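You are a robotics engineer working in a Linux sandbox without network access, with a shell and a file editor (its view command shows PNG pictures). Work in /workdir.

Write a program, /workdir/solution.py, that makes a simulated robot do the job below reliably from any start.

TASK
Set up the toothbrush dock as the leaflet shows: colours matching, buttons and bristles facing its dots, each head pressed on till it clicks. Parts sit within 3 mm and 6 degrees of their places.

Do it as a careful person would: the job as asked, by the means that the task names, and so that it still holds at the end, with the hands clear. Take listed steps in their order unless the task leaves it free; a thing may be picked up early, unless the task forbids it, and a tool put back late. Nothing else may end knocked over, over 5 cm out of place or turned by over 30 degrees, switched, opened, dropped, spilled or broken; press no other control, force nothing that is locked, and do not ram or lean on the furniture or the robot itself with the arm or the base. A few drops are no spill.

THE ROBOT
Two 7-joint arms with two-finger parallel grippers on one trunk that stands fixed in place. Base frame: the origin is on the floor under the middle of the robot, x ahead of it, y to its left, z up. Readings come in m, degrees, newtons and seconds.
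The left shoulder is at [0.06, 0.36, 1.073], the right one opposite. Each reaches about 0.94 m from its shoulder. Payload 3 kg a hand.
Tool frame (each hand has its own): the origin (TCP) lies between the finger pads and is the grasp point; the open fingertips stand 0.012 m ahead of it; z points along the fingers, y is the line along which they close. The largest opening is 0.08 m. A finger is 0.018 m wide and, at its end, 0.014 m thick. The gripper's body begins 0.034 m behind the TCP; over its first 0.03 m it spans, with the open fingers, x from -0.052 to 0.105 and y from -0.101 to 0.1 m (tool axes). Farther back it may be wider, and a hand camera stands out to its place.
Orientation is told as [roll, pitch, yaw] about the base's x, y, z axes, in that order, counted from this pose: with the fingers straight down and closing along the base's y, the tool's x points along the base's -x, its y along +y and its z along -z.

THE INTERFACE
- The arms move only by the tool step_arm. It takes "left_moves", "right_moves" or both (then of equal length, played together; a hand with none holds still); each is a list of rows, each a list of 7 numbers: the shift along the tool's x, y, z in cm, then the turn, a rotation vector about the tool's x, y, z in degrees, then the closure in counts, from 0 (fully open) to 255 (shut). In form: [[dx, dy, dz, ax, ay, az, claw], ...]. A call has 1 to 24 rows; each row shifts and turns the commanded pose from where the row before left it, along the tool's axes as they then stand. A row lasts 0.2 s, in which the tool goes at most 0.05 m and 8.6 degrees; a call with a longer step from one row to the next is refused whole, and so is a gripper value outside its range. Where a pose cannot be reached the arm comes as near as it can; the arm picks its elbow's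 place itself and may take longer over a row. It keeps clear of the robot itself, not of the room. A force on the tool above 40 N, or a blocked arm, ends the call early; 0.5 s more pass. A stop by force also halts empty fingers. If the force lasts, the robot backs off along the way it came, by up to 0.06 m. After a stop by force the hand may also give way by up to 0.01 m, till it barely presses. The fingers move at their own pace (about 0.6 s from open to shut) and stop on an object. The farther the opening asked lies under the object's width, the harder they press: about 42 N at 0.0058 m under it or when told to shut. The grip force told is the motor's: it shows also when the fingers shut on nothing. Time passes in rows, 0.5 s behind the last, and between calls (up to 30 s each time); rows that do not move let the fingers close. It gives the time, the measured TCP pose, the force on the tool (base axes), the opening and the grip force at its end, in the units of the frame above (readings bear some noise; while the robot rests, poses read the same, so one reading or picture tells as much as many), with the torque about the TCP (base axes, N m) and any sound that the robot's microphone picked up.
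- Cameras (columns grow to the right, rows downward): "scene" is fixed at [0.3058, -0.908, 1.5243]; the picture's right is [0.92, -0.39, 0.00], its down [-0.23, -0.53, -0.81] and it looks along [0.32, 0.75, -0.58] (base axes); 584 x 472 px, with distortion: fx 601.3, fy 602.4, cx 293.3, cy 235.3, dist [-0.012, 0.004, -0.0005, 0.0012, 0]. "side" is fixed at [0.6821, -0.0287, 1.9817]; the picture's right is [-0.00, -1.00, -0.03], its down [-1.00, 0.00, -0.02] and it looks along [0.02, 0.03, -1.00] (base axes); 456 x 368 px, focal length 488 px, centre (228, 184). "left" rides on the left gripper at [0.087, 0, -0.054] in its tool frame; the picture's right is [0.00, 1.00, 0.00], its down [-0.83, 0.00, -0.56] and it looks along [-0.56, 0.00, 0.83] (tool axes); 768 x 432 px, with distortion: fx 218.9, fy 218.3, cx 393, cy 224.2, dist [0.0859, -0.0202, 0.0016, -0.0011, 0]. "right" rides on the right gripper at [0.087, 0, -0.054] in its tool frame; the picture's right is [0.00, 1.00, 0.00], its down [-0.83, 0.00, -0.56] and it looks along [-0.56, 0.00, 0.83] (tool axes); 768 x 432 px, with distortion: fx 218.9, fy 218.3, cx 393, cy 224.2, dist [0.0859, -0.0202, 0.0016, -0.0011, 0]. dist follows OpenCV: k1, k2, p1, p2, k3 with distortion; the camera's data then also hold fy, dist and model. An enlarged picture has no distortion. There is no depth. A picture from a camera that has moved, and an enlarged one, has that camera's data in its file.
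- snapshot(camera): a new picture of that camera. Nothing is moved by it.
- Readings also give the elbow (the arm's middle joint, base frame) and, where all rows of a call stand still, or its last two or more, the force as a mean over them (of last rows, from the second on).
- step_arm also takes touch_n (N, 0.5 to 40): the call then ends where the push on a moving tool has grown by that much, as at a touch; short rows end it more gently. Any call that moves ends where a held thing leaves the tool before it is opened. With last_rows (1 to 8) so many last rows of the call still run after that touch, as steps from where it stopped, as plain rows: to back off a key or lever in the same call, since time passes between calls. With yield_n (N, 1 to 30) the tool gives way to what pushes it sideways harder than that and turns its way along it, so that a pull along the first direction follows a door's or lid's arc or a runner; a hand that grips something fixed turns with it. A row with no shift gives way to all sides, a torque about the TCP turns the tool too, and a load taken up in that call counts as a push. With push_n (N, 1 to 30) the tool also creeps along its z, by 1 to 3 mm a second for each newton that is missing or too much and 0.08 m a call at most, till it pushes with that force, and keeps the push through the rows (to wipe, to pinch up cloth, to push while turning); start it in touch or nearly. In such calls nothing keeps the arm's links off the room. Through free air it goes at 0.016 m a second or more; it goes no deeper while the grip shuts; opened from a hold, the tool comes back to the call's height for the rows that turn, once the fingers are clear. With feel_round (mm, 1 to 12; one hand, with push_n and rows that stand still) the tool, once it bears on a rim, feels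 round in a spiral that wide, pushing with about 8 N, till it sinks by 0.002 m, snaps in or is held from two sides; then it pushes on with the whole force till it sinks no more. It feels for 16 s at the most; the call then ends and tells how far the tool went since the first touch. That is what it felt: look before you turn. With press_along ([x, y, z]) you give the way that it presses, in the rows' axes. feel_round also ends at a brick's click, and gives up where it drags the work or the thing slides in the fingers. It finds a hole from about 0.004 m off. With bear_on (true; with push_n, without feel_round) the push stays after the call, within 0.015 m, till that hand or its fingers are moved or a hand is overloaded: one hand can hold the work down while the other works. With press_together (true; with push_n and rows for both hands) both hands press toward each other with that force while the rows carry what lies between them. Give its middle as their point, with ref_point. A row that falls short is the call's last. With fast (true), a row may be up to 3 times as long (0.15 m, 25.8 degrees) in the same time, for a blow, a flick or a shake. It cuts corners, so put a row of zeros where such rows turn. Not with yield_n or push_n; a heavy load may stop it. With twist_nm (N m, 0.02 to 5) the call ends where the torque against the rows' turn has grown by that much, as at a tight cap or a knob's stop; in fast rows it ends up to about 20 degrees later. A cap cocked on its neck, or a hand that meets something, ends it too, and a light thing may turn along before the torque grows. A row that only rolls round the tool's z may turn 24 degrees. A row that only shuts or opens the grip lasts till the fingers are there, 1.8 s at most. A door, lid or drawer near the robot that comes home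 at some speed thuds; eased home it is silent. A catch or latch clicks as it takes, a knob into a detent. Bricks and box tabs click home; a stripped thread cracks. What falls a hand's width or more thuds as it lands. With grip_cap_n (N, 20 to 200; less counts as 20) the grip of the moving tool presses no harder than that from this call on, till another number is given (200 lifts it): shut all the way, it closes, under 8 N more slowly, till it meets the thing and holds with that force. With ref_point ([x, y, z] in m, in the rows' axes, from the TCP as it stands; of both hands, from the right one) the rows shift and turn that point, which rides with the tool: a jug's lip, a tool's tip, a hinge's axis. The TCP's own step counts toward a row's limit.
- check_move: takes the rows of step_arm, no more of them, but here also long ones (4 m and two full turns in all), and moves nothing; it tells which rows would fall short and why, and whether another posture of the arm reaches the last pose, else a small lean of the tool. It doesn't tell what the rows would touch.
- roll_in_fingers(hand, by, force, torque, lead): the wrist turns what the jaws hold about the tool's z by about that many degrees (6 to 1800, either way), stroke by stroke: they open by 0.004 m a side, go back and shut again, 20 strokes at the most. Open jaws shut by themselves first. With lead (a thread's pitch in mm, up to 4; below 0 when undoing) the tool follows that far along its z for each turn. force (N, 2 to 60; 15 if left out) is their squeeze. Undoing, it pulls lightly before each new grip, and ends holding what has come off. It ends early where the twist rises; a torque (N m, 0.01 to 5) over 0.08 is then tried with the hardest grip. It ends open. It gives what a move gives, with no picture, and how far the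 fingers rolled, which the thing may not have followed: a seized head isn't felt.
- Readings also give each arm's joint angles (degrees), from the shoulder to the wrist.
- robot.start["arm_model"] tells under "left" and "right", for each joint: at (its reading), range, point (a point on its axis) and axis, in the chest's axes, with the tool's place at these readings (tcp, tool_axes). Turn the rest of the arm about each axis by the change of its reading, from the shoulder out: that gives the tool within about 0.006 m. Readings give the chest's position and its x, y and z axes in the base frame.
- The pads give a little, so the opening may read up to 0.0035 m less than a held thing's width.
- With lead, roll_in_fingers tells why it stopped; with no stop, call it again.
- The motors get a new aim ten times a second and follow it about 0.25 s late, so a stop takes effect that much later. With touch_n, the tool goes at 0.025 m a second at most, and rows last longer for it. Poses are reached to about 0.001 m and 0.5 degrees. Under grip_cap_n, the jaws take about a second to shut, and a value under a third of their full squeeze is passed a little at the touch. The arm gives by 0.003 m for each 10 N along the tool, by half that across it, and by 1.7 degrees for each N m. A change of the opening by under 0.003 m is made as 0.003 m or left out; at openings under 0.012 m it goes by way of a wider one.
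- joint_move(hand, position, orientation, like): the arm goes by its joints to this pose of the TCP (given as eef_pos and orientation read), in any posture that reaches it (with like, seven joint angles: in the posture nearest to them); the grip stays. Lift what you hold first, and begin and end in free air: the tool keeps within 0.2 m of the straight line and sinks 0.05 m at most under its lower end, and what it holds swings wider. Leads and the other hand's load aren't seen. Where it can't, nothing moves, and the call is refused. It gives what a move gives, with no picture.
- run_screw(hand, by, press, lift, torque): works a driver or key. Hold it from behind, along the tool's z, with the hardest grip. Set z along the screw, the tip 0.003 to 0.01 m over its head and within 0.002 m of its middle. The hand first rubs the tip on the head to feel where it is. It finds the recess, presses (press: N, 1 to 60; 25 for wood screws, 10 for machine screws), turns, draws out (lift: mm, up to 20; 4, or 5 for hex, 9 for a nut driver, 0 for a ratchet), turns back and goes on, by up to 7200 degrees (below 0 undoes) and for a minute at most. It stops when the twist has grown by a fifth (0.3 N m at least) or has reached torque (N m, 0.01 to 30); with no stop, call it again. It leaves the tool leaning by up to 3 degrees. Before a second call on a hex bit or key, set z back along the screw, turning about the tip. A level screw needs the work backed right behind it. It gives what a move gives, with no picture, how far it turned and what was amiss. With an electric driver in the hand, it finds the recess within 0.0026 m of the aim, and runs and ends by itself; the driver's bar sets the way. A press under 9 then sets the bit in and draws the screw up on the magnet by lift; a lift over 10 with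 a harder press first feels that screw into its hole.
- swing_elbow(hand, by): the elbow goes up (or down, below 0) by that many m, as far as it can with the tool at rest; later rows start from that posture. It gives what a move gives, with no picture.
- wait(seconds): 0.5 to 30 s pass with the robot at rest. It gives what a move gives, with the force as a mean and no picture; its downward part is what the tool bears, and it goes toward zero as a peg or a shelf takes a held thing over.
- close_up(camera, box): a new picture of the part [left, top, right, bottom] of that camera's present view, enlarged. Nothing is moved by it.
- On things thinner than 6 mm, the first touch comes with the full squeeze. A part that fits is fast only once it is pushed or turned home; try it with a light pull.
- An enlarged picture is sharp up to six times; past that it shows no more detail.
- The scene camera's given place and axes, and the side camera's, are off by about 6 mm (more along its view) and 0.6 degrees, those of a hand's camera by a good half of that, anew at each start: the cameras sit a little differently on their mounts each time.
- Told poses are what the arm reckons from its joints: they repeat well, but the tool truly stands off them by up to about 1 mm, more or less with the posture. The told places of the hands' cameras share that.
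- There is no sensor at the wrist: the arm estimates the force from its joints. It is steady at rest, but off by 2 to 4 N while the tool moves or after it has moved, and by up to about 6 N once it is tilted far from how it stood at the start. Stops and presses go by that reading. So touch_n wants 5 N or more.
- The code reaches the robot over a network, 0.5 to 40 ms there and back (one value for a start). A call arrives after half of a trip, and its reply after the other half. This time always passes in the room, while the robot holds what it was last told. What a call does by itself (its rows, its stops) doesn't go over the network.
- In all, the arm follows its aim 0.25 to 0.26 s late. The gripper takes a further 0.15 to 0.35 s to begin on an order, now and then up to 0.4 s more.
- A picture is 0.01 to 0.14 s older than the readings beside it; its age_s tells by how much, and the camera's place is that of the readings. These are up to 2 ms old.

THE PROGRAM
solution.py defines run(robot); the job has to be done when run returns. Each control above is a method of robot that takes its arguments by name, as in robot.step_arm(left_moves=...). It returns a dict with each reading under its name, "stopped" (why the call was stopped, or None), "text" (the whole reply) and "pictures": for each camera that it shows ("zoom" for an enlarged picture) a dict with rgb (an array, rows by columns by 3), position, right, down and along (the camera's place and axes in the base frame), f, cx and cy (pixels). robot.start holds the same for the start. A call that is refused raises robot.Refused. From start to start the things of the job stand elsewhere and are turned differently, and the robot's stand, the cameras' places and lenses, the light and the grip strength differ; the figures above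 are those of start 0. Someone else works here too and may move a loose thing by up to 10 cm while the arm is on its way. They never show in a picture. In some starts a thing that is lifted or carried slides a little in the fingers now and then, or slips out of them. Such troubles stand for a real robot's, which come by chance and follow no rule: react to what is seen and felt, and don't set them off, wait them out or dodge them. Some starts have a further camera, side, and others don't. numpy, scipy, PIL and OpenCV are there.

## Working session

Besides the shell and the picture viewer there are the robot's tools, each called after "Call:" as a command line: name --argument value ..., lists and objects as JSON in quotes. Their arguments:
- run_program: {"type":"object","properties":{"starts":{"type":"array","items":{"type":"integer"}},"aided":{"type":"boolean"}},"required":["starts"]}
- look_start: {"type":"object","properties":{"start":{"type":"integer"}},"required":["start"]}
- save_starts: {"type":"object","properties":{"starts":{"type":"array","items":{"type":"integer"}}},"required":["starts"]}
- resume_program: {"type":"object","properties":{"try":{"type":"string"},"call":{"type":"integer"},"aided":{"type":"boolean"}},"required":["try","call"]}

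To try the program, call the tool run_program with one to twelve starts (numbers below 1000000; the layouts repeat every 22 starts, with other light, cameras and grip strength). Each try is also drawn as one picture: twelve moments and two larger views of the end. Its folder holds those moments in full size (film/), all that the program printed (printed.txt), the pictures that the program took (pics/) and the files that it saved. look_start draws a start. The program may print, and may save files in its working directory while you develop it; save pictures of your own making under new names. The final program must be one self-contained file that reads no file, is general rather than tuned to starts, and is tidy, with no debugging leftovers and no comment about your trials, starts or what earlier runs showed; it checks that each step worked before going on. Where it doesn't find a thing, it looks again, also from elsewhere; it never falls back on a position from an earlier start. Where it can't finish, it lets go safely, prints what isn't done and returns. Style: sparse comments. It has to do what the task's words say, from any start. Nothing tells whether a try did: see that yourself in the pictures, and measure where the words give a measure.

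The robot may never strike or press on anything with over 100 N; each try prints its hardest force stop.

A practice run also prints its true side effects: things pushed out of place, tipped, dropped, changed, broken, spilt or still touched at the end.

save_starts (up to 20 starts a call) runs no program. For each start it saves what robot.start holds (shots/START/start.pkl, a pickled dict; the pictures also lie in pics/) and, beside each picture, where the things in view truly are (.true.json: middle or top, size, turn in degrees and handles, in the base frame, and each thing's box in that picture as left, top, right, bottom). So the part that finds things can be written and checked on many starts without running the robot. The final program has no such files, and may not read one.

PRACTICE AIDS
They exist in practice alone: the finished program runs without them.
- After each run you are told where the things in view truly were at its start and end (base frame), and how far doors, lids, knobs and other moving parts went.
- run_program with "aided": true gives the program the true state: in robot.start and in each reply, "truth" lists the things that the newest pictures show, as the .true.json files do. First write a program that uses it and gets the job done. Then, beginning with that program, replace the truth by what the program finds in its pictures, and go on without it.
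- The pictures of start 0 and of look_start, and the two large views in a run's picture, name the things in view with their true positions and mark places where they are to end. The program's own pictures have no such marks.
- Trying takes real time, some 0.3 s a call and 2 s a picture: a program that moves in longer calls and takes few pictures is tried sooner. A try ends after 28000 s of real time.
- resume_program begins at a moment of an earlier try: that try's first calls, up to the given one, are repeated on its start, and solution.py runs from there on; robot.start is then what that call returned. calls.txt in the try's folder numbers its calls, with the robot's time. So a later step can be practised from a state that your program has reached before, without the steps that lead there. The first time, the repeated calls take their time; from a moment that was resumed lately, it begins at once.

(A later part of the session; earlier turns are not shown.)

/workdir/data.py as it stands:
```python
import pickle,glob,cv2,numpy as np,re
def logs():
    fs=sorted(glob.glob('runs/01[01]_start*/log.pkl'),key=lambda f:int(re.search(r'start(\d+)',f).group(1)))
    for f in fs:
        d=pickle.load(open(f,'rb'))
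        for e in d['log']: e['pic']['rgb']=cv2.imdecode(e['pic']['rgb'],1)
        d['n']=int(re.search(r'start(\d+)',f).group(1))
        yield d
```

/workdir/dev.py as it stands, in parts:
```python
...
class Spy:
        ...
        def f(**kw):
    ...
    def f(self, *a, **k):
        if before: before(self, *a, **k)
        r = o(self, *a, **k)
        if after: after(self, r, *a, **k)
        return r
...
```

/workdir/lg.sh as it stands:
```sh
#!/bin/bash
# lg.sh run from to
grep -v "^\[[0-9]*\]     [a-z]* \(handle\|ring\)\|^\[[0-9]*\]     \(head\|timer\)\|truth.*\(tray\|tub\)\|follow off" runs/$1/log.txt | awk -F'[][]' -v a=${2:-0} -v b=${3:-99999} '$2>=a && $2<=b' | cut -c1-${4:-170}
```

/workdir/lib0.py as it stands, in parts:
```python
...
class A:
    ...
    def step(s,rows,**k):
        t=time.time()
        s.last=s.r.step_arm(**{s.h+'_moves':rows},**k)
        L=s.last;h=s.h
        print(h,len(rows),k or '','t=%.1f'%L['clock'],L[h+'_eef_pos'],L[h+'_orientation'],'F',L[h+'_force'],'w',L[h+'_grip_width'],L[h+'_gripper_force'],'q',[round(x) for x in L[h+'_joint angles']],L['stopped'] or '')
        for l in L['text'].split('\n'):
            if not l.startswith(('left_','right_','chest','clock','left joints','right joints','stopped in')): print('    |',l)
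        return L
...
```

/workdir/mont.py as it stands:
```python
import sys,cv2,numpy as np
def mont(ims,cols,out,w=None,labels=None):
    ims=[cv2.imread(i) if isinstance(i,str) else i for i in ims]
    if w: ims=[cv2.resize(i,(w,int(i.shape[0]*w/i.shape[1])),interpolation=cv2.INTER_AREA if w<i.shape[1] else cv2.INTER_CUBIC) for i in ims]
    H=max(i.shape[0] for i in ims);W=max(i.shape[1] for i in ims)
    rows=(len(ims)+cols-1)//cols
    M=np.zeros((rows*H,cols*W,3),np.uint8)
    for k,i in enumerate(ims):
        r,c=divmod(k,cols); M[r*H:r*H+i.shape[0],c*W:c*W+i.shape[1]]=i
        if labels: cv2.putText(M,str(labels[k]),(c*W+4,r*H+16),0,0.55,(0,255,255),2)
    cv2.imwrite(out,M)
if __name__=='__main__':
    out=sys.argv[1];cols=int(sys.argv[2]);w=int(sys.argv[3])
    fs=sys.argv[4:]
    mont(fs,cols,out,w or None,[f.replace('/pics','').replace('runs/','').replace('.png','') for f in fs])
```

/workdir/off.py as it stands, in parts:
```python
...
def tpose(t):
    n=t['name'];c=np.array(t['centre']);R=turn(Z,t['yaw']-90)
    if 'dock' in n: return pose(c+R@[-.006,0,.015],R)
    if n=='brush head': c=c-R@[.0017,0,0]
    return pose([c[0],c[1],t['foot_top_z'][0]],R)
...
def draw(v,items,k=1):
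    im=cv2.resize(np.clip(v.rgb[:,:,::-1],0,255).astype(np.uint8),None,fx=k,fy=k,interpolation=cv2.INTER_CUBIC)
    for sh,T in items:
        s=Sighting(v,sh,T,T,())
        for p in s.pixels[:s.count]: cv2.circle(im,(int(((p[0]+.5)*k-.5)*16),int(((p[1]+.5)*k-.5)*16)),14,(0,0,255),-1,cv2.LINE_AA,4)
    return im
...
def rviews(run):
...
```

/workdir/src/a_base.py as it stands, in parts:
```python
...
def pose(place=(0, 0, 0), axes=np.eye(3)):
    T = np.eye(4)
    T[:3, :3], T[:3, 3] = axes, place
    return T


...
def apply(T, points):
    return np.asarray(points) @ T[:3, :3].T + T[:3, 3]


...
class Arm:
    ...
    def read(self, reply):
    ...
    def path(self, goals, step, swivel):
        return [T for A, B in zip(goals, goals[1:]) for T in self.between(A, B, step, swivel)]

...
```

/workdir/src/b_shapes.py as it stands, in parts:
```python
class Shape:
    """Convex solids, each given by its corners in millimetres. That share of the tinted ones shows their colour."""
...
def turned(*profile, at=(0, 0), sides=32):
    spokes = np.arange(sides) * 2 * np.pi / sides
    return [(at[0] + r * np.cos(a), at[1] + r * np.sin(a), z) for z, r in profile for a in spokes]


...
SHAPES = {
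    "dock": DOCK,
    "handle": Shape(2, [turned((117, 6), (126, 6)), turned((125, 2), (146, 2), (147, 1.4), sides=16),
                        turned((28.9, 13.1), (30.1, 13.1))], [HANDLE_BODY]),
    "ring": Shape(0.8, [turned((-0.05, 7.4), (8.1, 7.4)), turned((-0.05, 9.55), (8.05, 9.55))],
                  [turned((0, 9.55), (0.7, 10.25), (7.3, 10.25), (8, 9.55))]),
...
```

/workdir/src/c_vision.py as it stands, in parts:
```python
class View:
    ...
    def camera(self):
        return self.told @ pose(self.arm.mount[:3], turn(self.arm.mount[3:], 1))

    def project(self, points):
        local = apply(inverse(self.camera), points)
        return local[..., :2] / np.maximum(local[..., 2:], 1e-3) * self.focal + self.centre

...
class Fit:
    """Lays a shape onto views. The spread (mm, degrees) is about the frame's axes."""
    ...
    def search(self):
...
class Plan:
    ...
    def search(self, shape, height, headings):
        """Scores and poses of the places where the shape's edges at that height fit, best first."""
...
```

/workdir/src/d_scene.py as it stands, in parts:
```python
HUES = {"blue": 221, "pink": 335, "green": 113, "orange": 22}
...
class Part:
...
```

```bash
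cd /workdir && ./lg.sh 014_start0 0 60 260; echo ======; ./lg.sh 014_start2 0 50 260
```

```text
[29] calib right 0.7387 1.00/0.00 1.00/0.00 0.83/0.00 0.98/0.00 1.00/0.00 1.00/0.00 0.93/0.00 1.00/0.00
[40] calib left 0.7397 0.97/0.00 0.96/0.00 0.99/0.00 0.95/0.00 1.00/0.00 0.98/0.00 1.00/0.00 0.98/0.00
[40] SURVEY table 0.7392 front 0.564 dock [787.9, 6.4, 769.2] h132.8 t0.0 fixtures 2 [[-5.02, -0.49, 8.04, 0.09, 0.28, -0.11], [-2.62, -0.48, 9.91, -0.44, -0.08, -0.32]]
[40]   choose dock left cost 2.0 open 34 tilt 12 in-part 180 take h-47 put h180  0.0s
[42]   grip 34 -> 34.3
[43]   locate dock 0.95/0.00 [787.8, 6.3, 769.2] h132.8 t0.0 moved [-0.1 -0.2 -0. ] 0.0 True
[43]   choose dock left cost 1.5 open 34 tilt 12 in-part 180 take h-47 put h180  0.0s
[45]   lower [ 0.5 -0.1 -0.4] 0.2 F [-0.6 -3.3  1. ]
[46]   lower [-0.4 -0.7  0.3] 0.5 F [-0.1 -2.1  2. ]
[47]   grip 0 -> 28.6
[52]    REPLY step_arm {'touch_n': 15} stopped in row 6 (left hand): TOUCH | 
[53]    REPLY step_arm {'touch_n': 15} stopped in row 3 (left hand): TOUCH | 
[53]   lower [1.1 0.1 9.1] 1.0 F [-1.  -1.6 -2.7]
[53] TROUBLE something is in the way of the dock
[56]    REPLY step_arm {'touch_n': 15} stopped in row 6 (left hand): TOUCH | 
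[57]    REPLY step_arm {'touch_n': 15} stopped in row 3 (left hand): TOUCH | 
[57]   lower [ 1.1 -1.1  9.4] 1.0 F [ 0.9 -0.1 -9.2]
[57] TROUBLE something is in the way of the dock
======
[29] calib right 0.7406 1.00/0.00 1.00/0.00 1.00/0.00 1.00/0.00 1.00/0.00 1.00/0.00 1.00/0.00 1.00/0.00
[40] calib left 0.7401 1.00/0.00 1.00/0.00 0.99/0.00 0.95/0.00 1.00/0.00 1.00/0.00 0.99/0.00 0.95/0.00
[40] SURVEY table 0.7403 front 0.564 dock [760.9, -22.7, 770.3] h-142.9 t0.0 fixtures 2 [[-0.75, 1.05, -0.34, -0.37, -0.12, 0.08], [2.01, -2.09, -0.3, 0.05, -0.12, -0.05]]
[40]   choose dock left cost 1.7 open 34 tilt 12 in-part 180 take h37 put h180  0.0s
[42]   grip 34 -> 33.9
[43]   locate dock 0.90/0.00 [760.3, -23.4, 770.3] h-142.9 t0.0 moved [-0.6 -0.8 -0. ] 0.0 True
[43]   choose dock left cost 1.5 open 34 tilt 12 in-part 180 take h37 put h180  0.0s
[45]   lower [0.1 0.2 0.8] 0.4 F [-0.4 -1.5 -0.5]
[46]   lower [0.1 0.1 0.3] 0.1 F [ 0.6 -0.7 -0.3]
[47]   grip 0 -> 28.5
```

View /workdir/runs/014_start6/film.png

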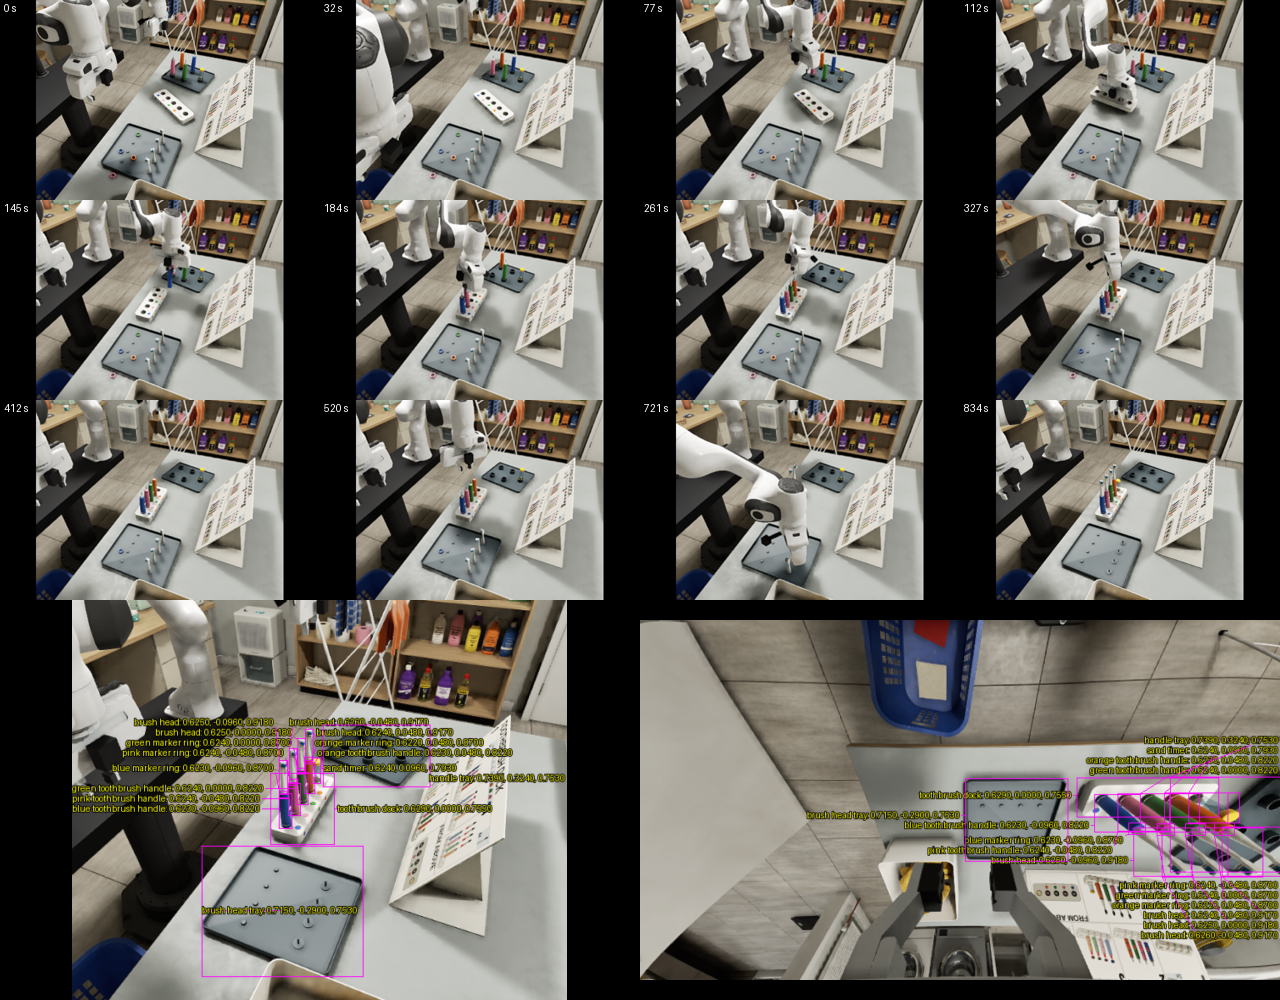

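```bash
cd /workdir && sed -n 44,60p runs/014_start0/calls.txt | cut -c1-400; ./lg.sh 014_start6 40 62 200; ./lg.sh 014_start1 40 62 200; ls runs/014_start0/film
```

```text
44 104.6 s step_arm
45 106.2 s step_arm
46 107.4 s step_arm
47 108.4 s step_arm
48 110.1 s step_arm
49 115.6 s step_arm
50 116.8 s step_arm
51 117.7 s step_arm
52 119.5 s step_arm
53 120.6 s step_arm
54 122.6 s step_arm
55 123.5 s step_arm
56 125.3 s step_arm
57 126.4 s step_arm
58 128.4 s step_arm
59 129.3 s step_arm
60 130.2 s step_arm
[40] calib left 0.7406 1.00/0.00 1.00/0.00 0.93/0.00 0.94/0.00 1.00/0.00 1.00/0.00 0.94/0.00 0.93/0.00
[40] SURVEY table 0.7405 front 0.514 dock [740.9, 23.8, 770.5] h-123.6 t0.0 fixtures 2 [[4.75, 0.73, 1.82, -0.03, -0.03, -0.1], [-0.16, -0.62, 1.05, -0.38, 0.11, 0.05]]
[40]   choose dock left cost 0.7 open 34 tilt 0 in-part 180 take h56 put h180  0.1s
[42]   grip 34 -> 34.0
[43]   locate dock 0.88/0.00 [740.4, 23.5, 770.5] h-123.5 t0.0 moved [-0.5 -0.2 -0. ] 0.1 True
[43]   choose dock left cost 0.5 open 34 tilt 0 in-part 180 take h57 put h180  0.0s
[45]   lower [ 0.4 -0.3 -0.3] 0.3 F [0.  1.3 0. ]
[46]   lower [-0.3  0.3  0.1] 0.2 F [ 0.7  0.6 -0.3]
[47]   grip 0 -> 26.4
[52]   lower [-0.4 -0.5  1.2] 0.2 F [-0.4  1.4 -8.3]
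[53]   grip 34 -> 34.4
[55]       truth toothbrush dock [0.629, 0.0, 0.755] h 0.0 tilt 0 foot 0.74
[55]   locate dock 0.91/0.00 [624.1, -0.2, 770.5] h0.0 t0.0 moved [ 0.1 -0.2 -0. ] 0.0 True
[55] INSTALL handle 0 clock None
[55]   choose blue handle left cost 2.7 open 34 tilt 0 in-part 180 take h12 put h-180  0.3s
[58]   grip 34 -> 34.4
[59]   locate blue handle 0.84/0.85 0.78/0.00 [752.1, 376.8, 746.1] h-169.2 t0.0 moved [-0.3  0.4  0.3] 1.4 True
[59]   choose blue handle left cost 1.9 open 34 tilt 0 in-part 180 take h11 put h-180  0.2s
[61]   lower [-0.8  0.5  0.4] 0.4 F [ 0.  -0.2 -0.2]
[62]   lower [ 0.  -0.1 -0.6] 0.5 F [ 0.7  1.1 -0.8]
[44] calib left 0.7405 1.00/0.00 1.00/0.00 1.00/0.00 1.00/0.00 1.00/0.00 1.00/0.00 1.00/0.00 1.00/0.00
[44] SURVEY table 0.7404 front 0.514 dock [695.9, -119.9, 770.4] h-73.5 t0.0 fixtures 2 [[-1.15, -3.13, -1.76, 0.04, 0.19, 0.38], [-1.34, -3.94, -2.63, -0.4, -0.2, 0.01]]
[44]   choose dock right cost 0.8 open 34 tilt 0 in-part 180 take h106 put h135  0.0s
[49]   grip 34 -> 33.5
[50]   locate dock 0.74/0.00 [695.6, -120.4, 770.4] h-73.4 t0.0 moved [-0.2 -0.5 -0. ] 0.1 True
[50]   choose dock right cost 0.1 open 34 tilt 0 in-part 180 take h107 put h135  0.0s
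[52]   lower [-0.4  0.4  0.4] 0.5 F [-1.2 -1.3 -0.2]
[53]   lower [ 0.1 -0.2 -0.4] 0.2 F [-0.2 -1.7  1.2]
[54]   grip 0 -> 26.5
[58]   lower [0.  0.1 1. ] 0.4 F [-1.  -2.1 -6. ]
[59]   grip 34 -> 34.3
[61]       truth toothbrush dock [0.668, -0.114, 0.755] h -45.0 tilt 0 foot 0.74
[61]   locate dock 0.83/0.00 [664.0, -110.4, 770.4] h-45.3 t0.0 moved [ 0.  -0.4 -0. ] 0.3 True
[61] INSTALL handle 0 clock None
[61]   choose blue handle left cost 2.5 open 34 tilt 0 in-part 180 take h21 put h135  0.2s
00_0s.png
01_13s.png
02_30s.png
03_52s.png
04_66s.png
05_79s.png
06_102s.png
07_116s.png
08_129s.png
09_146s.png
10_163s.png
11_173s.png
```

View /workdir/runs/014_start0/film.png

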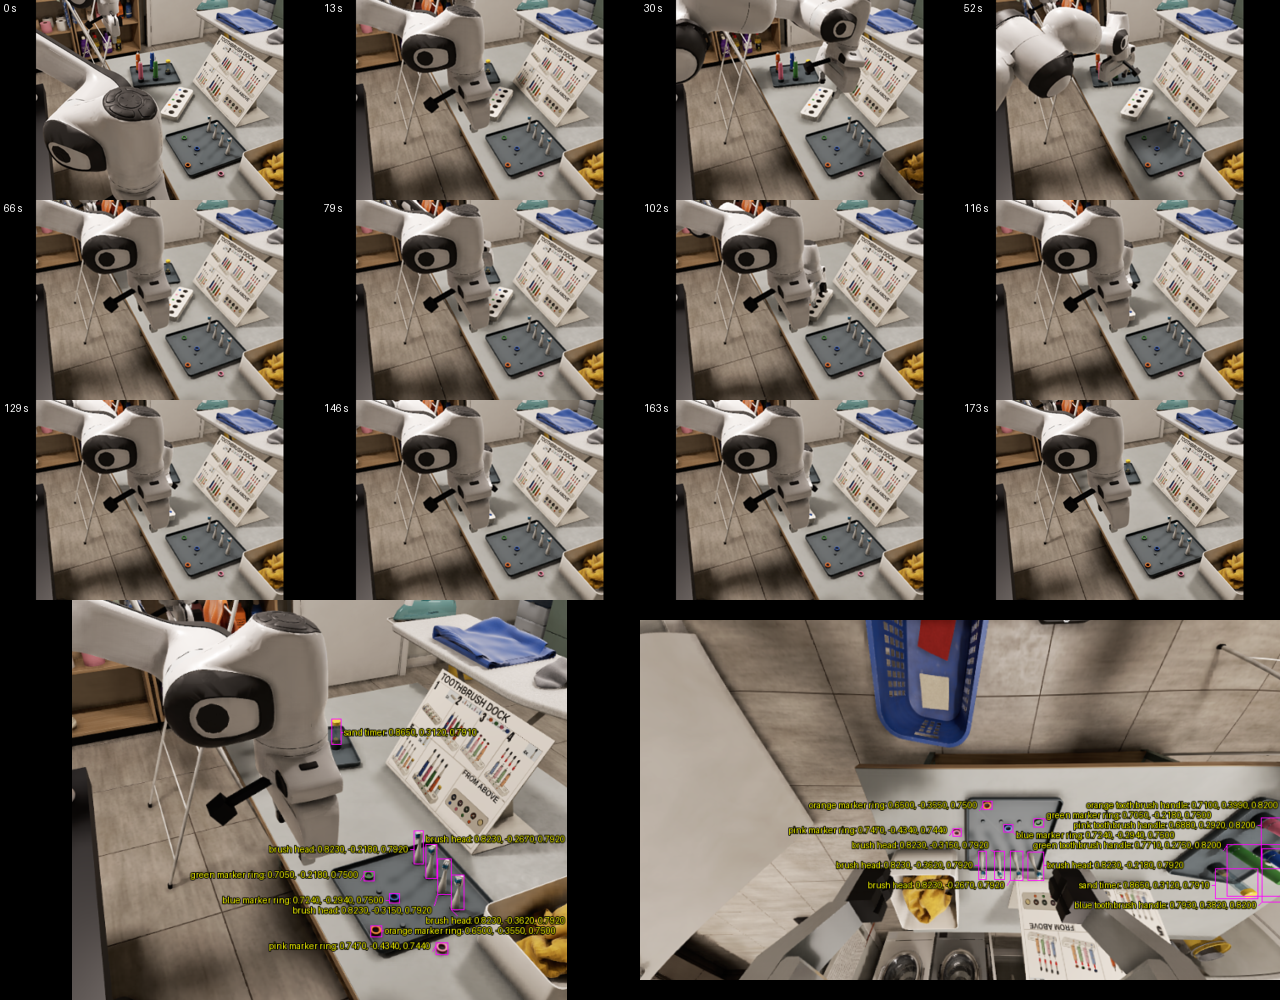

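```bash
cd /workdir && ./lg.sh 014_start6 55 470 150 | grep -v "  grip\|  lower.*\[.\?0\.. .\?0\.. .\?0\..\]" | cut -c1-150 | head -230
```

```text
[55]       truth toothbrush dock [0.629, 0.0, 0.755] h 0.0 tilt 0 foot 0.74
[55]   locate dock 0.91/0.00 [624.1, -0.2, 770.5] h0.0 t0.0 moved [ 0.1 -0.2 -0. ] 0.0 True
[55] INSTALL handle 0 clock None
[55]   choose blue handle left cost 2.7 open 34 tilt 0 in-part 180 take h12 put h-180  0.3s
[59]   locate blue handle 0.84/0.85 0.78/0.00 [752.1, 376.8, 746.1] h-169.2 t0.0 moved [-0.3  0.4  0.3] 1.4 True
[59]   choose blue handle left cost 1.9 open 34 tilt 0 in-part 180 take h11 put h-180  0.2s
[67]       truth blue toothbrush handle [0.621, -0.095, 0.862] h 1.0 tilt 0 foot 0.788
[67]   in hand blue handle 0.88/0.93 1.00/0.00 w 22.0 change [0.5 0.2 0.4] [-0.1 -0.1 -0.9]
[67]   seat 1.00/0.00 moved [-0.2 -0.4  0. ] foot off [-2.8  1.2 40.9] 0.3
[70]       truth blue toothbrush handle [0.623, -0.096, 0.848] h 0.0 tilt 0 foot 0.774
[70]   in hand blue handle 0.85/0.92 1.00/0.00 w 22.0 change [-0.2  0.  -0.1] [-0.   0.  -0.3]
[70]   seat 1.00/0.00 moved [-0.   0.1  0. ] foot off [-0.9 -0.1 27.2] 0.2
[72]   lower [-0.3 -0.3  1.3] 0.4 F [0.7 0.8 3.1]
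[75]       truth blue toothbrush handle [0.623, -0.096, 0.822] h 0.0 tilt 0 foot 0.748
[75]   seat 0.92/0.00 moved [ 0.2 -0.   0. ] foot off  
[75]   VERIFY blue handle 0.89/0.89 0.98/0.00 0.57/0.87 0.02/0.00 [-0.2 -0.2  0. ] yaw 0.0 tilt 0.0 0
[75] INSTALL handle 1 clock None
[75]   choose pink handle left cost 3.8 open 34 tilt 12 in-part -130 take h-4 put h-130  0.4s
[79]   locate pink handle 0.83/0.89 0.77/0.00 [643.7, 290.2, 746.8] h125.2 t0.0 moved [-0.3  0.5  0.8] 0.7 True
[79]   choose pink handle left cost 2.9 open 34 tilt 12 in-part -130 take h-5 put h-130  0.4s
[87]       truth pink toothbrush handle [0.621, -0.048, 0.863] h 1.0 tilt 0 foot 0.789
[87]   in hand pink handle 0.80/0.94 0.87/0.00 w 22.2 change [0.8 0.3 0.4] [-0.1 -0.1 -0.3]
[87]   seat 0.99/0.00 moved [-0.1  0.1 -0. ] foot off [-2.6 -0.4 41.3] 0.5
[90]       truth pink toothbrush handle [0.623, -0.048, 0.849] h 0.0 tilt 0 foot 0.775
[90]   in hand pink handle 0.82/0.96 0.81/0.00 w 22.2 change [0.1 0.  0. ] [0.1 0.1 0.2]
[90]   seat 0.97/0.00 moved [ 0.1 -0.  -0. ] foot off [ 0.1  0.3 27.1] 0.0
[95]       truth pink toothbrush handle [0.624, -0.048, 0.822] h 1.0 tilt 0 foot 0.748
[95]   seat 0.93/0.00 moved [-0.2 -0.  -0. ] foot off  
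[95]   VERIFY pink handle 0.84/0.95 0.94/0.00 0.48/0.89 [0.8 0.  0. ] yaw 0.0 tilt 0.0 1
[95] INSTALL handle 2 clock None
[95]   choose green handle left cost 1.5 open 34 tilt 12 in-part 140 take h-44 put h140  0.2s
[98]   locate green handle 0.89/0.99 0.76/0.00 [726.3, 270.3, 746.3] h177.1 t0.2 moved [0.4 0.6 0.2] 1.4 True
[98]   choose green handle left cost 1.1 open 34 tilt 12 in-part 140 take h-43 put h140  0.1s
[106]       truth green toothbrush handle [0.621, 0.0, 0.878] h -1.0 tilt 0 foot 0.805
[106]   in hand green handle 0.83/0.91 0.78/0.00 w 22.4 change [0.3 0.5 0.2] [0.1 0.  0.4]
[106]   seat 0.97/0.00 moved [ 0.5  0.1 -0. ] foot off [-2.2  0.4 56.4] 0.2
[109]       truth green toothbrush handle [0.623, 0.001, 0.849] h 0.0 tilt 0 foot 0.775
[109]   in hand green handle 0.85/0.89 0.85/0.00 w 22.4 change [ 0.   0.1 -0.1] [-0.   0.  -0.5]
[109]   seat 0.98/0.00 moved [ 0. -0. -0.] foot off [-0.2  0.4 26.9] 0.1
[114]       truth green toothbrush handle [0.624, 0.001, 0.822] h -1.0 tilt 0 foot 0.748
[114]   seat 0.92/0.00 moved [-0.3  0.   0. ] foot off  
[114]   VERIFY green handle 0.92/0.91 0.73/0.00 0.59/0.84 0.09/0.00 0.18/0.00 [0.3 0.2 0. ] yaw 0.0 tilt 0.0 2
[114] INSTALL handle 3 clock None
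[114]   choose orange handle left cost 3.6 open 34 tilt 12 in-part -140 take h76 put h-140  0.4s
[119]   locate orange handle 0.79/0.95 0.81/0.00 [670.1, 397.7, 745.5] h-145.4 t0.1 moved [-0.1  1.1  0.1] 1.2 True
[119]   choose orange handle left cost 2.4 open 34 tilt 12 in-part -140 take h75 put h-140  0.2s
[127]       truth orange toothbrush handle [0.622, 0.048, 0.88] h 2.0 tilt 0 foot 0.806
[127]   in hand orange handle 0.87/0.97 0.85/0.00 w 22.4 change [-0.3  0.2 -0.2] [-0.2  0.1 -0.5]
[127]   seat 0.99/0.00 moved [-0.   0.3 -0. ] foot off [-2.7 -0.9 57.7] 0.2
[130]       truth orange toothbrush handle [0.624, 0.049, 0.849] h 1.0 tilt 0 foot 0.775
[130]   in hand orange handle 0.82/0.97 0.93/0.00 w 22.4 change [-0.1  0.  -0. ] [ 0.2 -0.3  0.2]
[130]   seat 0.99/0.00 moved [ 0.1 -0.2 -0. ] foot off [-1.5 -0.1 26.7] 0.4
[135]       truth orange toothbrush handle [0.624, 0.048, 0.822] h 1.0 tilt 0 foot 0.748
[135]   seat 0.98/0.00 moved [-0.2  0.2  0. ] foot off  
[135]   VERIFY orange handle 0.91/0.96 0.94/0.00 0.53/0.91 [ 0.1 -0.2  0. ] yaw 0.0 tilt 0.0 3
[135] INSTALL ring 3 clock None
[135]   choose orange ring right cost 1.4 open 31 tilt 0 in-part 180 take h10 put h40  0.2s
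[140]   locate orange ring 0.66/0.98 [690.9, -332.1, 747.3] h-180.0 t0.0 moved [-2.2  0.1  0. ] 0.0 True
[140]   choose orange ring right cost 1.0 open 31 tilt 0 in-part 180 take h10 put h40  0.2s
[148]       truth orange marker ring [0.624, 0.049, 0.919] h -177.0 tilt 0 foot 0.915
[148]   in hand orange ring 0.83/0.98 w 20.0 change [-1.4  0.4 -0. ] [ 0. -0.  0.]
[148]   seat 0.65/0.98 moved [-0.2  0.5 -0. ] foot off [ 0.4  0.6 48.7] 0.2
[151]       truth orange marker ring [0.624, 0.048, 0.883] h -177.0 tilt 0 foot 0.879
[151]   in hand orange ring 0.87/0.97 w 20.0 change [0.2 0.  0. ] [-0.  0.  0.]
[151]   seat 0.82/0.98 moved [-0.2  0.1 -0. ] foot off [ 0.1 -0.6 12.7] 0.2
[156]       truth orange marker ring [0.623, 0.048, 0.87] h -176.0 tilt 0 foot 0.866
[156]   seat 0.83/0.98 moved [ 0.3  0.1 -0. ] foot off  
[156]   VERIFY orange ring 0.66/1.00 0.31/0.93 [-0.9  0.2  0. ] yaw 0.0 tilt 0.0 3
[156] INSTALL ring 2 clock None
[156]   choose green ring right cost 2.7 open 31 tilt 0 in-part 180 take h10 put h40  1.2s
[159]   locate green ring 0.71/0.90 [654.5, -218.0, 747.6] h-180.0 t0.0 moved [-1.   0.1  0.2] 0.0 True
[159]   choose green ring right cost 2.6 open 31 tilt 0 in-part -180 take h10 put h40  0.9s
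[166]       truth green marker ring [0.624, 0.001, 0.919] h -165.0 tilt 0 foot 0.915
[166]   in hand green ring 0.72/0.92 w 19.6 change [0.2 0.5 0. ] [-0.  0. -0.]
[166]   seat 0.74/0.78 moved [-0.1  0.8 -0. ] foot off [-0.9 -0.5 49.3] 0.1
[169]       truth green marker ring [0.624, 0.0, 0.882] h -164.0 tilt 0 foot 0.878
[169]   in hand green ring 0.84/0.89 w 19.6 change [ 0.1  0.  -0. ] [ 0. -0.  0.]
[169]   seat 0.90/0.84 moved [-0.2  0.1 -0. ] foot off [-0.3 -0.9 12.8] 0.4
[171]   lower [0.7 0.  1.2] 0.2 F [-0.4  0.2  5.1]
[174]       truth green marker ring [0.624, 0.001, 0.87] h -164.0 tilt 0 foot 0.866
[174]   seat 0.88/0.77 moved [0.4 0.2 0. ] foot off  
[174]   VERIFY green ring 0.62/1.00 0.26/0.91 [-0.1 -0.3  0. ] yaw 0.0 tilt 0.0 2
[174] INSTALL ring 1 clock None
[174]   choose pink ring right cost 1.7 open 31 tilt 0 in-part 180 take h90 put h130  0.5s
[178]   locate pink ring 0.59/0.95 [652.7, -426.3, 741.5] h-180.0 t0.0 moved [-1.  -1.5  0. ] 0.0 True
[178]   choose pink ring right cost 1.0 open 31 tilt 0 in-part 180 take h90 put h130  0.2s
[185]       truth pink marker ring [0.622, -0.047, 0.918] h 162.0 tilt 0 foot 0.914
[185]   in hand pink ring 0.92/0.94 w 20.0 change [0.2 0.4 0. ] [-0.  0.  0.]
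[185]   seat 0.79/0.98 moved [ 0.   0.3 -0. ] foot off [-0.8 -0.7 49. ] 0.3
[188]       truth pink marker ring [0.623, -0.047, 0.882] h 162.0 tilt 0 foot 0.878
[188]   in hand pink ring 0.85/0.95 w 20.0 change [ 0.  0. -0.] [ 0. -0.  0.]
[188]   seat 0.79/0.93 moved [-0.1 -0.2 -0. ] foot off [ 0.1 -0.9 12.7] 0.2
[190]    REPLY step_arm {'touch_n': 6} stopped in row 3 (right hand): TOUCH | 
[191]   lower [-0.  -0.1  1.2] 0.1 F [ 0.9 -1.   4.9]
[194]       truth pink marker ring [0.624, -0.047, 0.87] h 162.0 tilt 0 foot 0.866
[194]   seat 0.91/0.98 moved [-0.2  0.1  0. ] foot off  
[194] TROUBLE the pink ring does not sit right
[194]   VERIFY pink ring 0.58/1.00 0.80/0.99 [ 1.3 -1.8  3.5] yaw -0.0 tilt 0.0 None
[212] SURVEY table 0.7405 front 0.514 dock [623.7, -0.1, 770.5] h0.0 t0.0 fixtures 2 [[4.75, 0.73, 1.82, -0.03, -0.03, -0.1], [-0.16, -0.62, 1.05, -0.
[212] INSTALL ring 1 clock None
[212]   choose pink ring left cost 1.5 open 31 tilt 0 in-part 180 take h-40 put h-40  0.2s
[217]   locate pink ring 0.70/0.81 [623.7, -47.6, 867.4] h0.0 t0.1 moved [-0.3 -0.1  0.3] 0.1 True
[217]   choose pink ring left cost 1.0 open 31 tilt 0 in-part 180 take h-40 put h-40  0.2s
[224]       truth pink marker ring [0.622, -0.048, 0.917] h 162.0 tilt 0 foot 0.913
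[224]   in hand pink ring 0.87/0.63 w 19.4 change [1.2 0.4 0. ] [-0. -0.  0.]
[224]   seat 0.85/0.59 moved [ 0.4 -0.   0. ] foot off [-3.4  0.5 47.9] 0.1
[227]       truth pink marker ring [0.626, -0.049, 0.883] h 162.0 tilt 0 foot 0.879
[227]   in hand pink ring 0.86/0.63 w 19.4 change [ 0.  0. -0.] [ 0. -0.  0.]
[227]   seat 0.90/0.57 moved [-0.  -0.2  0. ] foot off [ 0.3 -0.6 13.8] 0.1
[229]    REPLY step_arm {'touch_n': 6} stopped in row 2 (left hand): TOUCH | 
[230]    REPLY step_arm {'touch_n': 6} stopped in row 2 (left hand): TOUCH | 
[230]   lower [ 0.4 -0.5  8.9] 0.1 F [ 0.7 -1.3 -0.7]
[233]       truth pink marker ring [0.625, -0.049, 0.882] h 161.0 tilt 4 foot 0.878
[233]   in hand pink ring 0.69/0.65 0.88/0.67 w 19.4 change [-1.1  0.  -0.4] [-0.3  2.6  0.1]
[233]   seat 0.91/0.58 moved [-0.  0. -0.] foot off [ 0.4 -0.5 12.9] 2.5
[235]    REPLY step_arm {'touch_n': 6} stopped in row 3 (left hand): TOUCH | 
[239]       truth pink marker ring [0.624, -0.048, 0.87] h 161.0 tilt 0 foot 0.866
[239]   seat 0.90/0.62 moved [ 0.2 -0.1  0. ] foot off  
[239] TROUBLE the pink ring does not sit right
[239]   VERIFY pink ring 0.73/0.76 0.85/0.77 [-1.9  1.5  3.5] yaw 0.0 tilt 0.0 None
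[256] SURVEY table 0.7405 front 0.514 dock [623.7, -0.2, 770.5] h0.0 t0.0 fixtures 2 [[4.75, 0.73, 1.82, -0.03, -0.03, -0.1], [-0.16, -0.62, 1.05, -0.
[256] INSTALL ring 1 clock None
[256]   choose pink ring left cost 1.5 open 31 tilt 0 in-part 180 take h-40 put h-40  0.2s
[261]   locate pink ring 0.80/0.76 [624.4, -48.2, 867.2] h0.0 t0.0 moved [-0.4 -0.1  0.3] 0.0 True
[261]   choose pink ring left cost 1.0 open 31 tilt 0 in-part 180 take h-40 put h-40  0.2s
[268]       truth pink marker ring [0.624, -0.048, 0.919] h 160.0 tilt 0 foot 0.915
[268]   in hand pink ring 0.89/0.70 w 19.2 change [0.9 0.3 0. ] [-0. -0.  0.]
[268]   seat 0.91/0.56 moved [-0.3  0.2  0. ] foot off [-0.6 -0.  49.3] 0.1
[271]       truth pink marker ring [0.626, -0.049, 0.882] h 160.0 tilt 0 foot 0.878
[271]   in hand pink ring 0.85/0.62 w 19.2 change [ 0.  0. -0.] [ 0. -0. -0.]
[271]   seat 0.91/0.59 moved [0.1 0.3 0. ] foot off [ 0.7 -0.6 12.6] 0.0
[276]       truth pink marker ring [0.624, -0.048, 0.87] h 160.0 tilt 0 foot 0.866
[276]   seat 0.96/0.54 moved [ 0.1 -0.3  0. ] foot off  
[276] TROUBLE the pink ring does not sit right
[276]   VERIFY pink ring 0.75/0.75 0.87/0.75 [-1.7  1.5  3.7] yaw 0.0 tilt 0.0 None
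[291] SURVEY table 0.7405 front 0.514 dock [623.7, -0.0, 770.5] h0.0 t0.0 fixtures 2 [[4.75, 0.73, 1.82, -0.03, -0.03, -0.1], [-0.16, -0.62, 1.05, -0.
[291] INSTALL ring 1 clock None
[291]   choose pink ring left cost 1.5 open 31 tilt 0 in-part 180 take h-40 put h-40  0.2s
[296]   locate pink ring 0.81/0.78 [623.1, -46.5, 869.9] h0.0 t0.1 moved [-0.6  1.  -0.2] 0.0 True
[296]   choose pink ring left cost 1.0 open 31 tilt 0 in-part 180 take h-40 put h-40  0.2s
[303]       truth pink marker ring [0.626, -0.05, 0.916] h 160.0 tilt 0 foot 0.912
[303]   in hand pink ring 0.57/0.57 0.86/0.66 w 19.2 change [-1.   0.4  2.5] [-0.6 -0.8 -1.9]
[303]   seat 0.87/0.68 moved [ 0.1 -0.3  0. ] foot off [ 0.7 -1.  46.8] 1.0
[306]       truth pink marker ring [0.625, -0.05, 0.881] h 158.0 tilt 1 foot 0.877
[306]   in hand pink ring 0.81/0.61 w 19.2 change [-0.  0.  0.] [ 0.  0. -0.]
[306]   seat 0.92/0.65 moved [-0.2  0.2  0. ] foot off [-0.1 -1.  12.4] 0.2
[311]       truth pink marker ring [0.625, -0.048, 0.87] h 158.0 tilt 0 foot 0.866
[311]   seat 0.92/0.65 moved [ 0.1 -0.2  0. ] foot off  
[311]   VERIFY pink ring 0.77/0.77 0.31/0.79 [-0.3  0.1  0. ] yaw 0.0 tilt 0.0 1
[311] INSTALL ring 0 clock None
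[311]   choose blue ring right cost 1.3 open 31 tilt 0 in-part -180 take h10 put h30  0.2s
[316]   locate blue ring 0.79/0.89 [627.0, -323.2, 747.4] h-180.0 t0.0 moved [-2.1 -0.3  0.3] 0.1 True
[316]   choose blue ring right cost 1.0 open 31 tilt 0 in-part -180 take h10 put h30  0.2s
[323]       truth blue marker ring [0.624, -0.094, 0.919] h -84.0 tilt 1 foot 0.915
[323]   in hand blue ring 0.73/0.94 w 19.8 change [-0.6  0.4 -0. ] [-0. -0.  0.]
[323]   seat 0.83/0.97 moved [-0.3  0.1 -0. ] foot off [-0.3  2.  49.9] 0.5
[326]       truth blue marker ring [0.624, -0.096, 0.883] h -84.0 tilt 0 foot 0.878
[326]   in hand blue ring 0.77/0.90 w 19.8 change [ 0.3 -0.2 -0. ] [ 0. -0. -0.]
[326]   seat 0.91/0.96 moved [0.  0.1 0. ] foot off [-0.5 -0.5 13.3] 0.2
[328]   lower [-0.1 -0.1  1. ] 0.4 F [ 0.3 -0.7  1.2]
[331]       truth blue marker ring [0.624, -0.096, 0.87] h -84.0 tilt 0 foot 0.866
[331]   seat 0.94/1.00 moved [0.2 0.1 0. ] foot off  
[331]   VERIFY blue ring 0.67/0.99 0.27/0.92 [-0.3  0.2  0. ] yaw 0.0 tilt 0.0 0
[331] INSTALL head 3 clock None
[331]   choose head right cost 0.8 open 25 tilt 0 in-part 180 take h-21 put h-180  0.0s
[334]   locate head 0.86/0.84 [775.0, -217.7, 750.6] h160.5 t0.3 moved [ 0.7  0.6 -0.5] 1.2 True
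[334]   choose head right cost 0.5 open 25 tilt 0 in-part 180 take h-20 put h-180  0.0s
[336]   lower [-1.1  0.  -0.5] 0.2 F [0.3 0.8 2.2]
[342]       truth brush head [0.625, 0.05, 0.958] h 0.0 tilt 0 foot 0.915
[342]       truth brush head [0.774, -0.315, 0.792] h -145.0 tilt 0 foot 0.749
[342]   in hand head 0.62/0.95 0.72/0.79 w 11.6 change [-0.1  0.5 -0.1] [-0.3 -0.2  0.1]
[342]   seat 0.92/0.98 moved [-0.3 -0.5 -0. ] foot off [ 1.3  1.3 42. ] 0.2
[345]       truth brush head [0.624, 0.048, 0.942] h 0.0 tilt 1 foot 0.899
[345]   in hand head 0.67/0.94 0.78/0.97 w 11.6 change [ 0.1 -0.1 -0.1] [-0.1 -0.1 -0. ]
[345]   seat 0.86/1.00 moved [ 0.7  0.  -0. ] foot off [-0.4  0.  25.7] 0.4
[347]   lower [0.4 0.1 2.4] 0.3 F [ 0.9 -1.1  6. ]
[355]    REPLY step_arm {}  | heard: snap
[356]   press True F [ 0.6  0.8 -0.1] foot [-0.1 -0.   1.7] w 11.6
[359]       truth orange toothbrush handle [0.623, 0.048, 0.822] h 1.0 tilt 0 foot 0.748
[359]       truth orange marker ring [0.622, 0.048, 0.87] h -177.0 tilt 0 foot 0.866
[359]       truth brush head [0.625, 0.048, 0.917] h 0.0 tilt 0 foot 0.874
[359]   seat 0.90/0.92 moved [-1.   0.2  0. ] foot off  
[359]   VERIFY head 0.76/0.88 0.47/0.80 [-0.1 -0.1  0. ] yaw 0.0 tilt 0.0 3
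[359] INSTALL head 2 clock None
[359]   choose head right cost 1.7 open 25 tilt 0 in-part 180 take h17 put h-180  0.1s
[363]   locate head 0.84/0.82 [775.3, -265.7, 749.4] h-164.1 t0.1 moved [-0.   0.2 -0.1] 1.3 True
[363]   choose head right cost 0.9 open 25 tilt 0 in-part 180 take h16 put h-180  0.0s
[371]       truth brush head [0.626, 0.003, 0.965] h -1.0 tilt 0 foot 0.922
[371]   in hand head 0.59/1.00 0.82/0.97 w 11.6 change [ 3.4  0.4 -3.6] [ 0.1 -1.6 -1.6]
[371]   seat 0.82/0.97 moved [-0.9 -0.6 -0. ] foot off [ 3.4  2.2 51. ] 1.5
[374]       truth brush head [0.622, 0.001, 0.94] h -2.0 tilt 2 foot 0.897
[374]   in hand head 0.76/1.00 w 11.6 change [ 0.1  0.  -0.1] [-0.1 -0.  -0.6]
[374]   seat 0.84/0.98 moved [ 0.   0.2 -0. ] foot off [ 0.4  0.3 26. ] 0.3
[376]    REPLY step_arm {'touch_n': 6} stopped in row 4 (right hand): TOUCH | 
[377]    REPLY step_arm {'touch_n': 6} stopped in row 2 (right hand): TOUCH | 
[377]   lower [0.6 0.7 3.7] 0.6 F [0.9 0.1 1.1]
[386]    REPLY step_arm {}  | heard: snap
[387]   press True F [-0.3  0.3  0.7] foot [1.  0.6 4.3] w 11.6
[390]       truth green toothbrush handle [0.624, 0.0, 0.822] h -1.0 tilt 0 foot 0.748
[390]       truth green marker ring [0.624, 0.0, 0.87] h -164.0 tilt 0 foot 0.866
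[390]       truth brush head [0.624, 0.048, 0.917] h 0.0 tilt 0 foot 0.874
[390]       truth brush head [0.625, 0.001, 0.918] h -2.0 tilt 1 foot 0.874
[390]   seat 0.82/0.91 moved [ 1.2 -0.4 -0. ] foot off  
[390]   VERIFY head 0.79/0.77 0.43/0.85 [-0. -0.  0.] yaw 0.0 tilt 0.0 2
[390] INSTALL head 1 clock None
[390]   choose head right cost 1.0 open 25 tilt 0 in-part 180 take h39 put h-180  0.0s
[394]   locate head 0.88/0.77 [775.3, -313.9, 750.0] h-145.0 t0.2 moved [ 0.   0.  -0.2] 4.3 True
[394]   choose head right cost 0.4 open 25 tilt 0 in-part 180 take h35 put h-180  0.0s
[402]       truth brush head [0.626, -0.046, 0.963] h -1.0 tilt 1 foot 0.92
[402]   in hand head 0.68/0.93 0.79/0.93 w 11.6 change [-0.2  0.2 -0.4] [-0.1  0.1 -0.9]
[402]   seat 0.85/0.99 moved [-0.4  0.6  0. ] foot off [ 1.5  1.5 46.3] 0.9
[405]       truth brush head [0.626, -0.047, 0.943] h -1.0 tilt 0 foot 0.9
[405]   in hand head 0.69/0.98 0.78/0.92 w 11.6 change [-0.1  0.   0. ] [ 0.   0.  -0.2]
[405]   seat 0.82/1.00 moved [ 0.5 -0.2  0.1] foot off [-0.6  0.5 26.3] 0.2
[407]   lower [-0.3  0.5  1.9] 0.5 F [0.1 1.3 3.9]
[415]    REPLY step_arm {}  | heard: snap
[416]   press True F [0.  0.2 1. ] foot [ 1.5 -0.9  0.9] w 11.6
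[419]       truth pink marker ring [0.624, -0.048, 0.87] h 156.0 tilt 0 foot 0.866
[419]       truth brush head [0.625, 0.0, 0.918] h -2.0 tilt 0 foot 0.874
[419]       truth brush head [0.626, -0.048, 0.917] h -1.0 tilt 0 foot 0.874
[419]   seat 0.90/0.93 moved [-0.1  0.   0.2] foot off  
[419]   VERIFY head 0.83/0.85 0.49/0.85 [-0.2 -0.1  0. ] yaw 0.0 tilt 0.0 1
[419] INSTALL head 0 clock None
[419]   choose head right cost 1.3 open 25 tilt 0 in-part -180 take h-4 put h-180  0.1s
[423]   locate head 0.86/0.74 [775.3, -361.6, 750.2] h170.8 t0.3 moved [-0.2  0.4 -0.3] 5.4 True
[423]   choose head right cost 0.5 open 25 tilt 0 in-part -180 take h-9 put h-180  0.0s
[431]       truth brush head [0.624, -0.093, 0.963] h -1.0 tilt 1 foot 0.92
[431]   in hand head 0.60/0.96 0.75/1.00 w 11.6 change [ 3.2  0.3 -2.7] [-0.1 -1.4 -0.6]
[431]   seat 0.87/0.93 moved [-0.3 -0.3 -0. ] foot off [ 2.4  2.9 49.5] 0.9
[434]       truth brush head [0.622, -0.096, 0.94] h 0.0 tilt 1 foot 0.897
```

```bash
cd /workdir && cat > t11.py <<'E'
from off import *
V={v.n:v for v in rviews('014_start6')}
ims=[]
for n in (156,174,194,239,311,331):
    v=V[n];th={a:(T,h) for a,T,h in v.e['things']}
    col={156:'orange',174:'green',331:'blue'}.get(n,'pink')
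    H=th[col+' handle'][0];S=H@pose(.118*Z)
    p=Part('ring',col);f=Fit(p.shape,S,[v],(.7,.7,.01,.1,.1,.01),p.hue,None,[(SHAPES['handle'],H)])
    print(n,round(f.support,2),round(f.colour,2),np.round(f.step[:3]*1000,1))
    c=v.project(apply(S,.004*Z)).astype(int);k=3;r=int(v.focal*.02/np.linalg.norm(v.camera[:3,3]-S[:3,3]))
    for items in ([],[(p.shape,f.pose)]):
        im=draw(v,items,k)[max(0,(c[1]-r)*k):(c[1]+r)*k,max(0,(c[0]-r)*k):(c[0]+r)*k];ims.append(cv2.resize(im,(300,300)))
cv2.imwrite('pics/a.png',np.vstack([np.hstack(ims[i:i+4]) for i in (0,4,8)]))
E
python3 t11.py
```

```text
156 0.67 1.0 [-0.6  0.2  0. ]
174 0.65 1.0 [0.6 0.1 0. ]
194 0.58 1.0 [-0.6  0.   0. ]
239 0.72 0.8 [-0.  -0.4  0. ]
311 0.73 0.76 [ 0.1 -0.5  0. ]
331 0.65 1.0 [0.3 0.1 0. ]
```

View /workdir/pics/a.png

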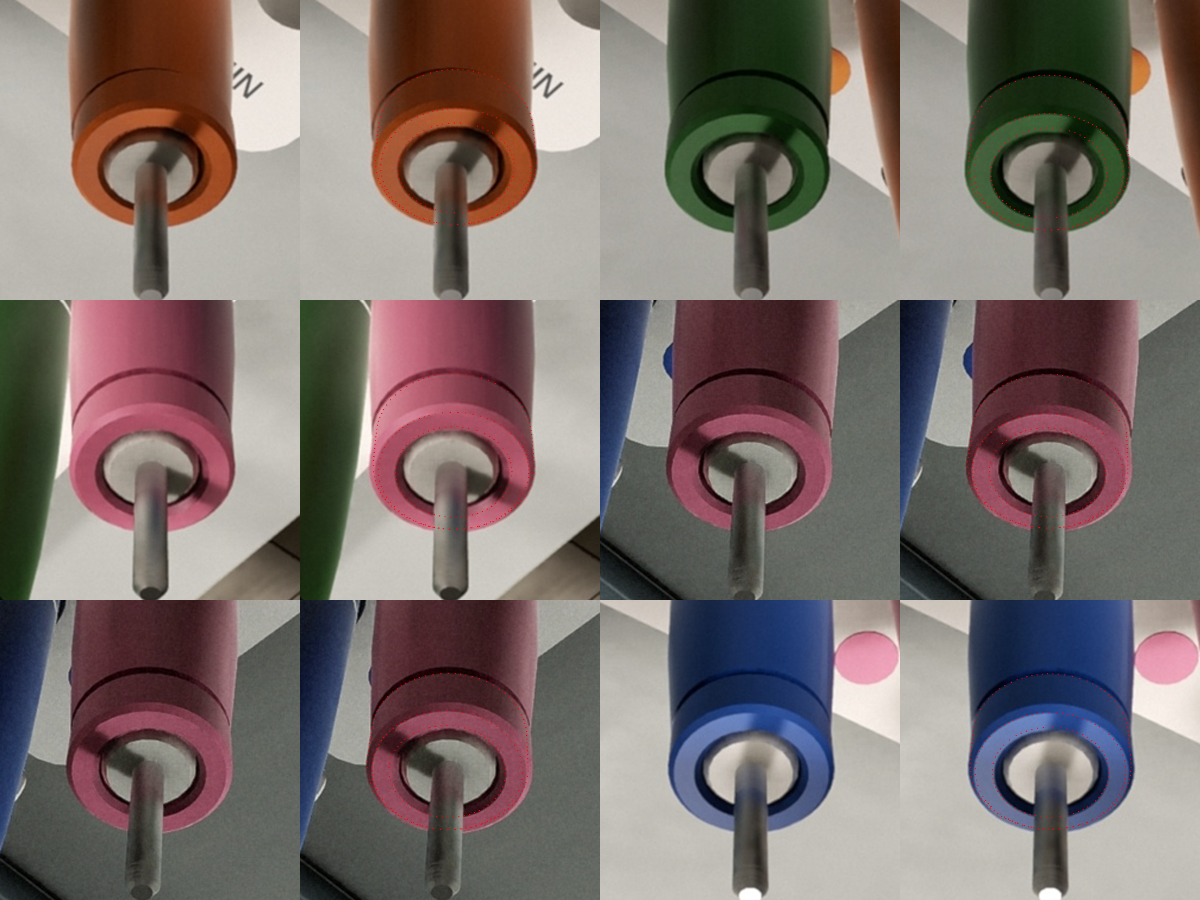

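```bash
cd /workdir && cat > t12.py <<'E'
from off import *
cases=[]
for run in ('014_start6','014_start1'):
    V=rviews(run);names={int(os.path.basename(f)[1:5]):f for f in glob.glob(f'runs/{run}/v*.jpg')}
    log=open(f'runs/{run}/log.txt').read()
    for v in V:
        m=re.search(r'\[%d\]   (VERIFY|locate) (\w+) ring'%v.n,log)
        if not m: continue
        t=[t for t in v.truth if t['name']==m[2]+' marker ring']
        if not t: continue
        T=tpose(t[0]);sc=[]
        th={a:(S,h) for a,S,h in v.e['things']}
        z0=th['dock'][0][2,3]-.770
        T[2,3]+=z0
        if T[2,3]>.8: sc=[(SHAPES['handle'],th[m[2]+' handle'][0])]
        cases.append((v,T,m[2],sc,m[1]))
print(len(cases))
def mk(R,c,ri,h=8):
    return Shape(0.8,[turned((-0.05,ri),(h+.1,ri)),turned((-0.05,R-c),(h+.05,R-c))],[turned((0,R-c),(c,R),(h-c,R),(h,R-c))])
for R,c,ri,h in [(10.25,.7,7.4,8),(10.5,.7,7.4,8),(10.5,1,7.4,8),(10.5,1,7.6,8),(10.75,1,7.6,8),(10.5,.8,7.6,8),(10.6,.8,7.5,8),(10.5,1,7.2,8),(10.4,1,7.4,8)]:
    sh=mk(R,c,ri,h);out={'VERIFY':[],'locate':[]}
    for v,T,col,sc,k in cases:
        f=Fit(sh,T,[v],(.8,.8,.01,.01,.01,.01),HUES[col],None,sc)
        g=Fit(sh,f.pose,[v],(1.5,1.5,3,.01,.01,.01),HUES[col],None,sc)
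        out[k].append((f.support,g.step[2]*1000,*(f.step[:2]*1000)))
    print(R,c,ri,h,*[(k,np.mean(o,0)[:2].round(2).tolist(),np.min(o,0)[0].round(2),np.std(o,0)[1].round(2)) for k,o in out.items()])
E
python3 t12.py
```

```text
Traceback (most recent call last):
  File "/workdir/t12.py", line 4, in <module>
    V=rviews(run);names={int(os.path.basename(f)[1:5]):f for f in glob.glob(f'runs/{run}/v*.jpg')}
                             ^^
NameError: name 'os' is not defined. Did you forget to import 'os'?
```

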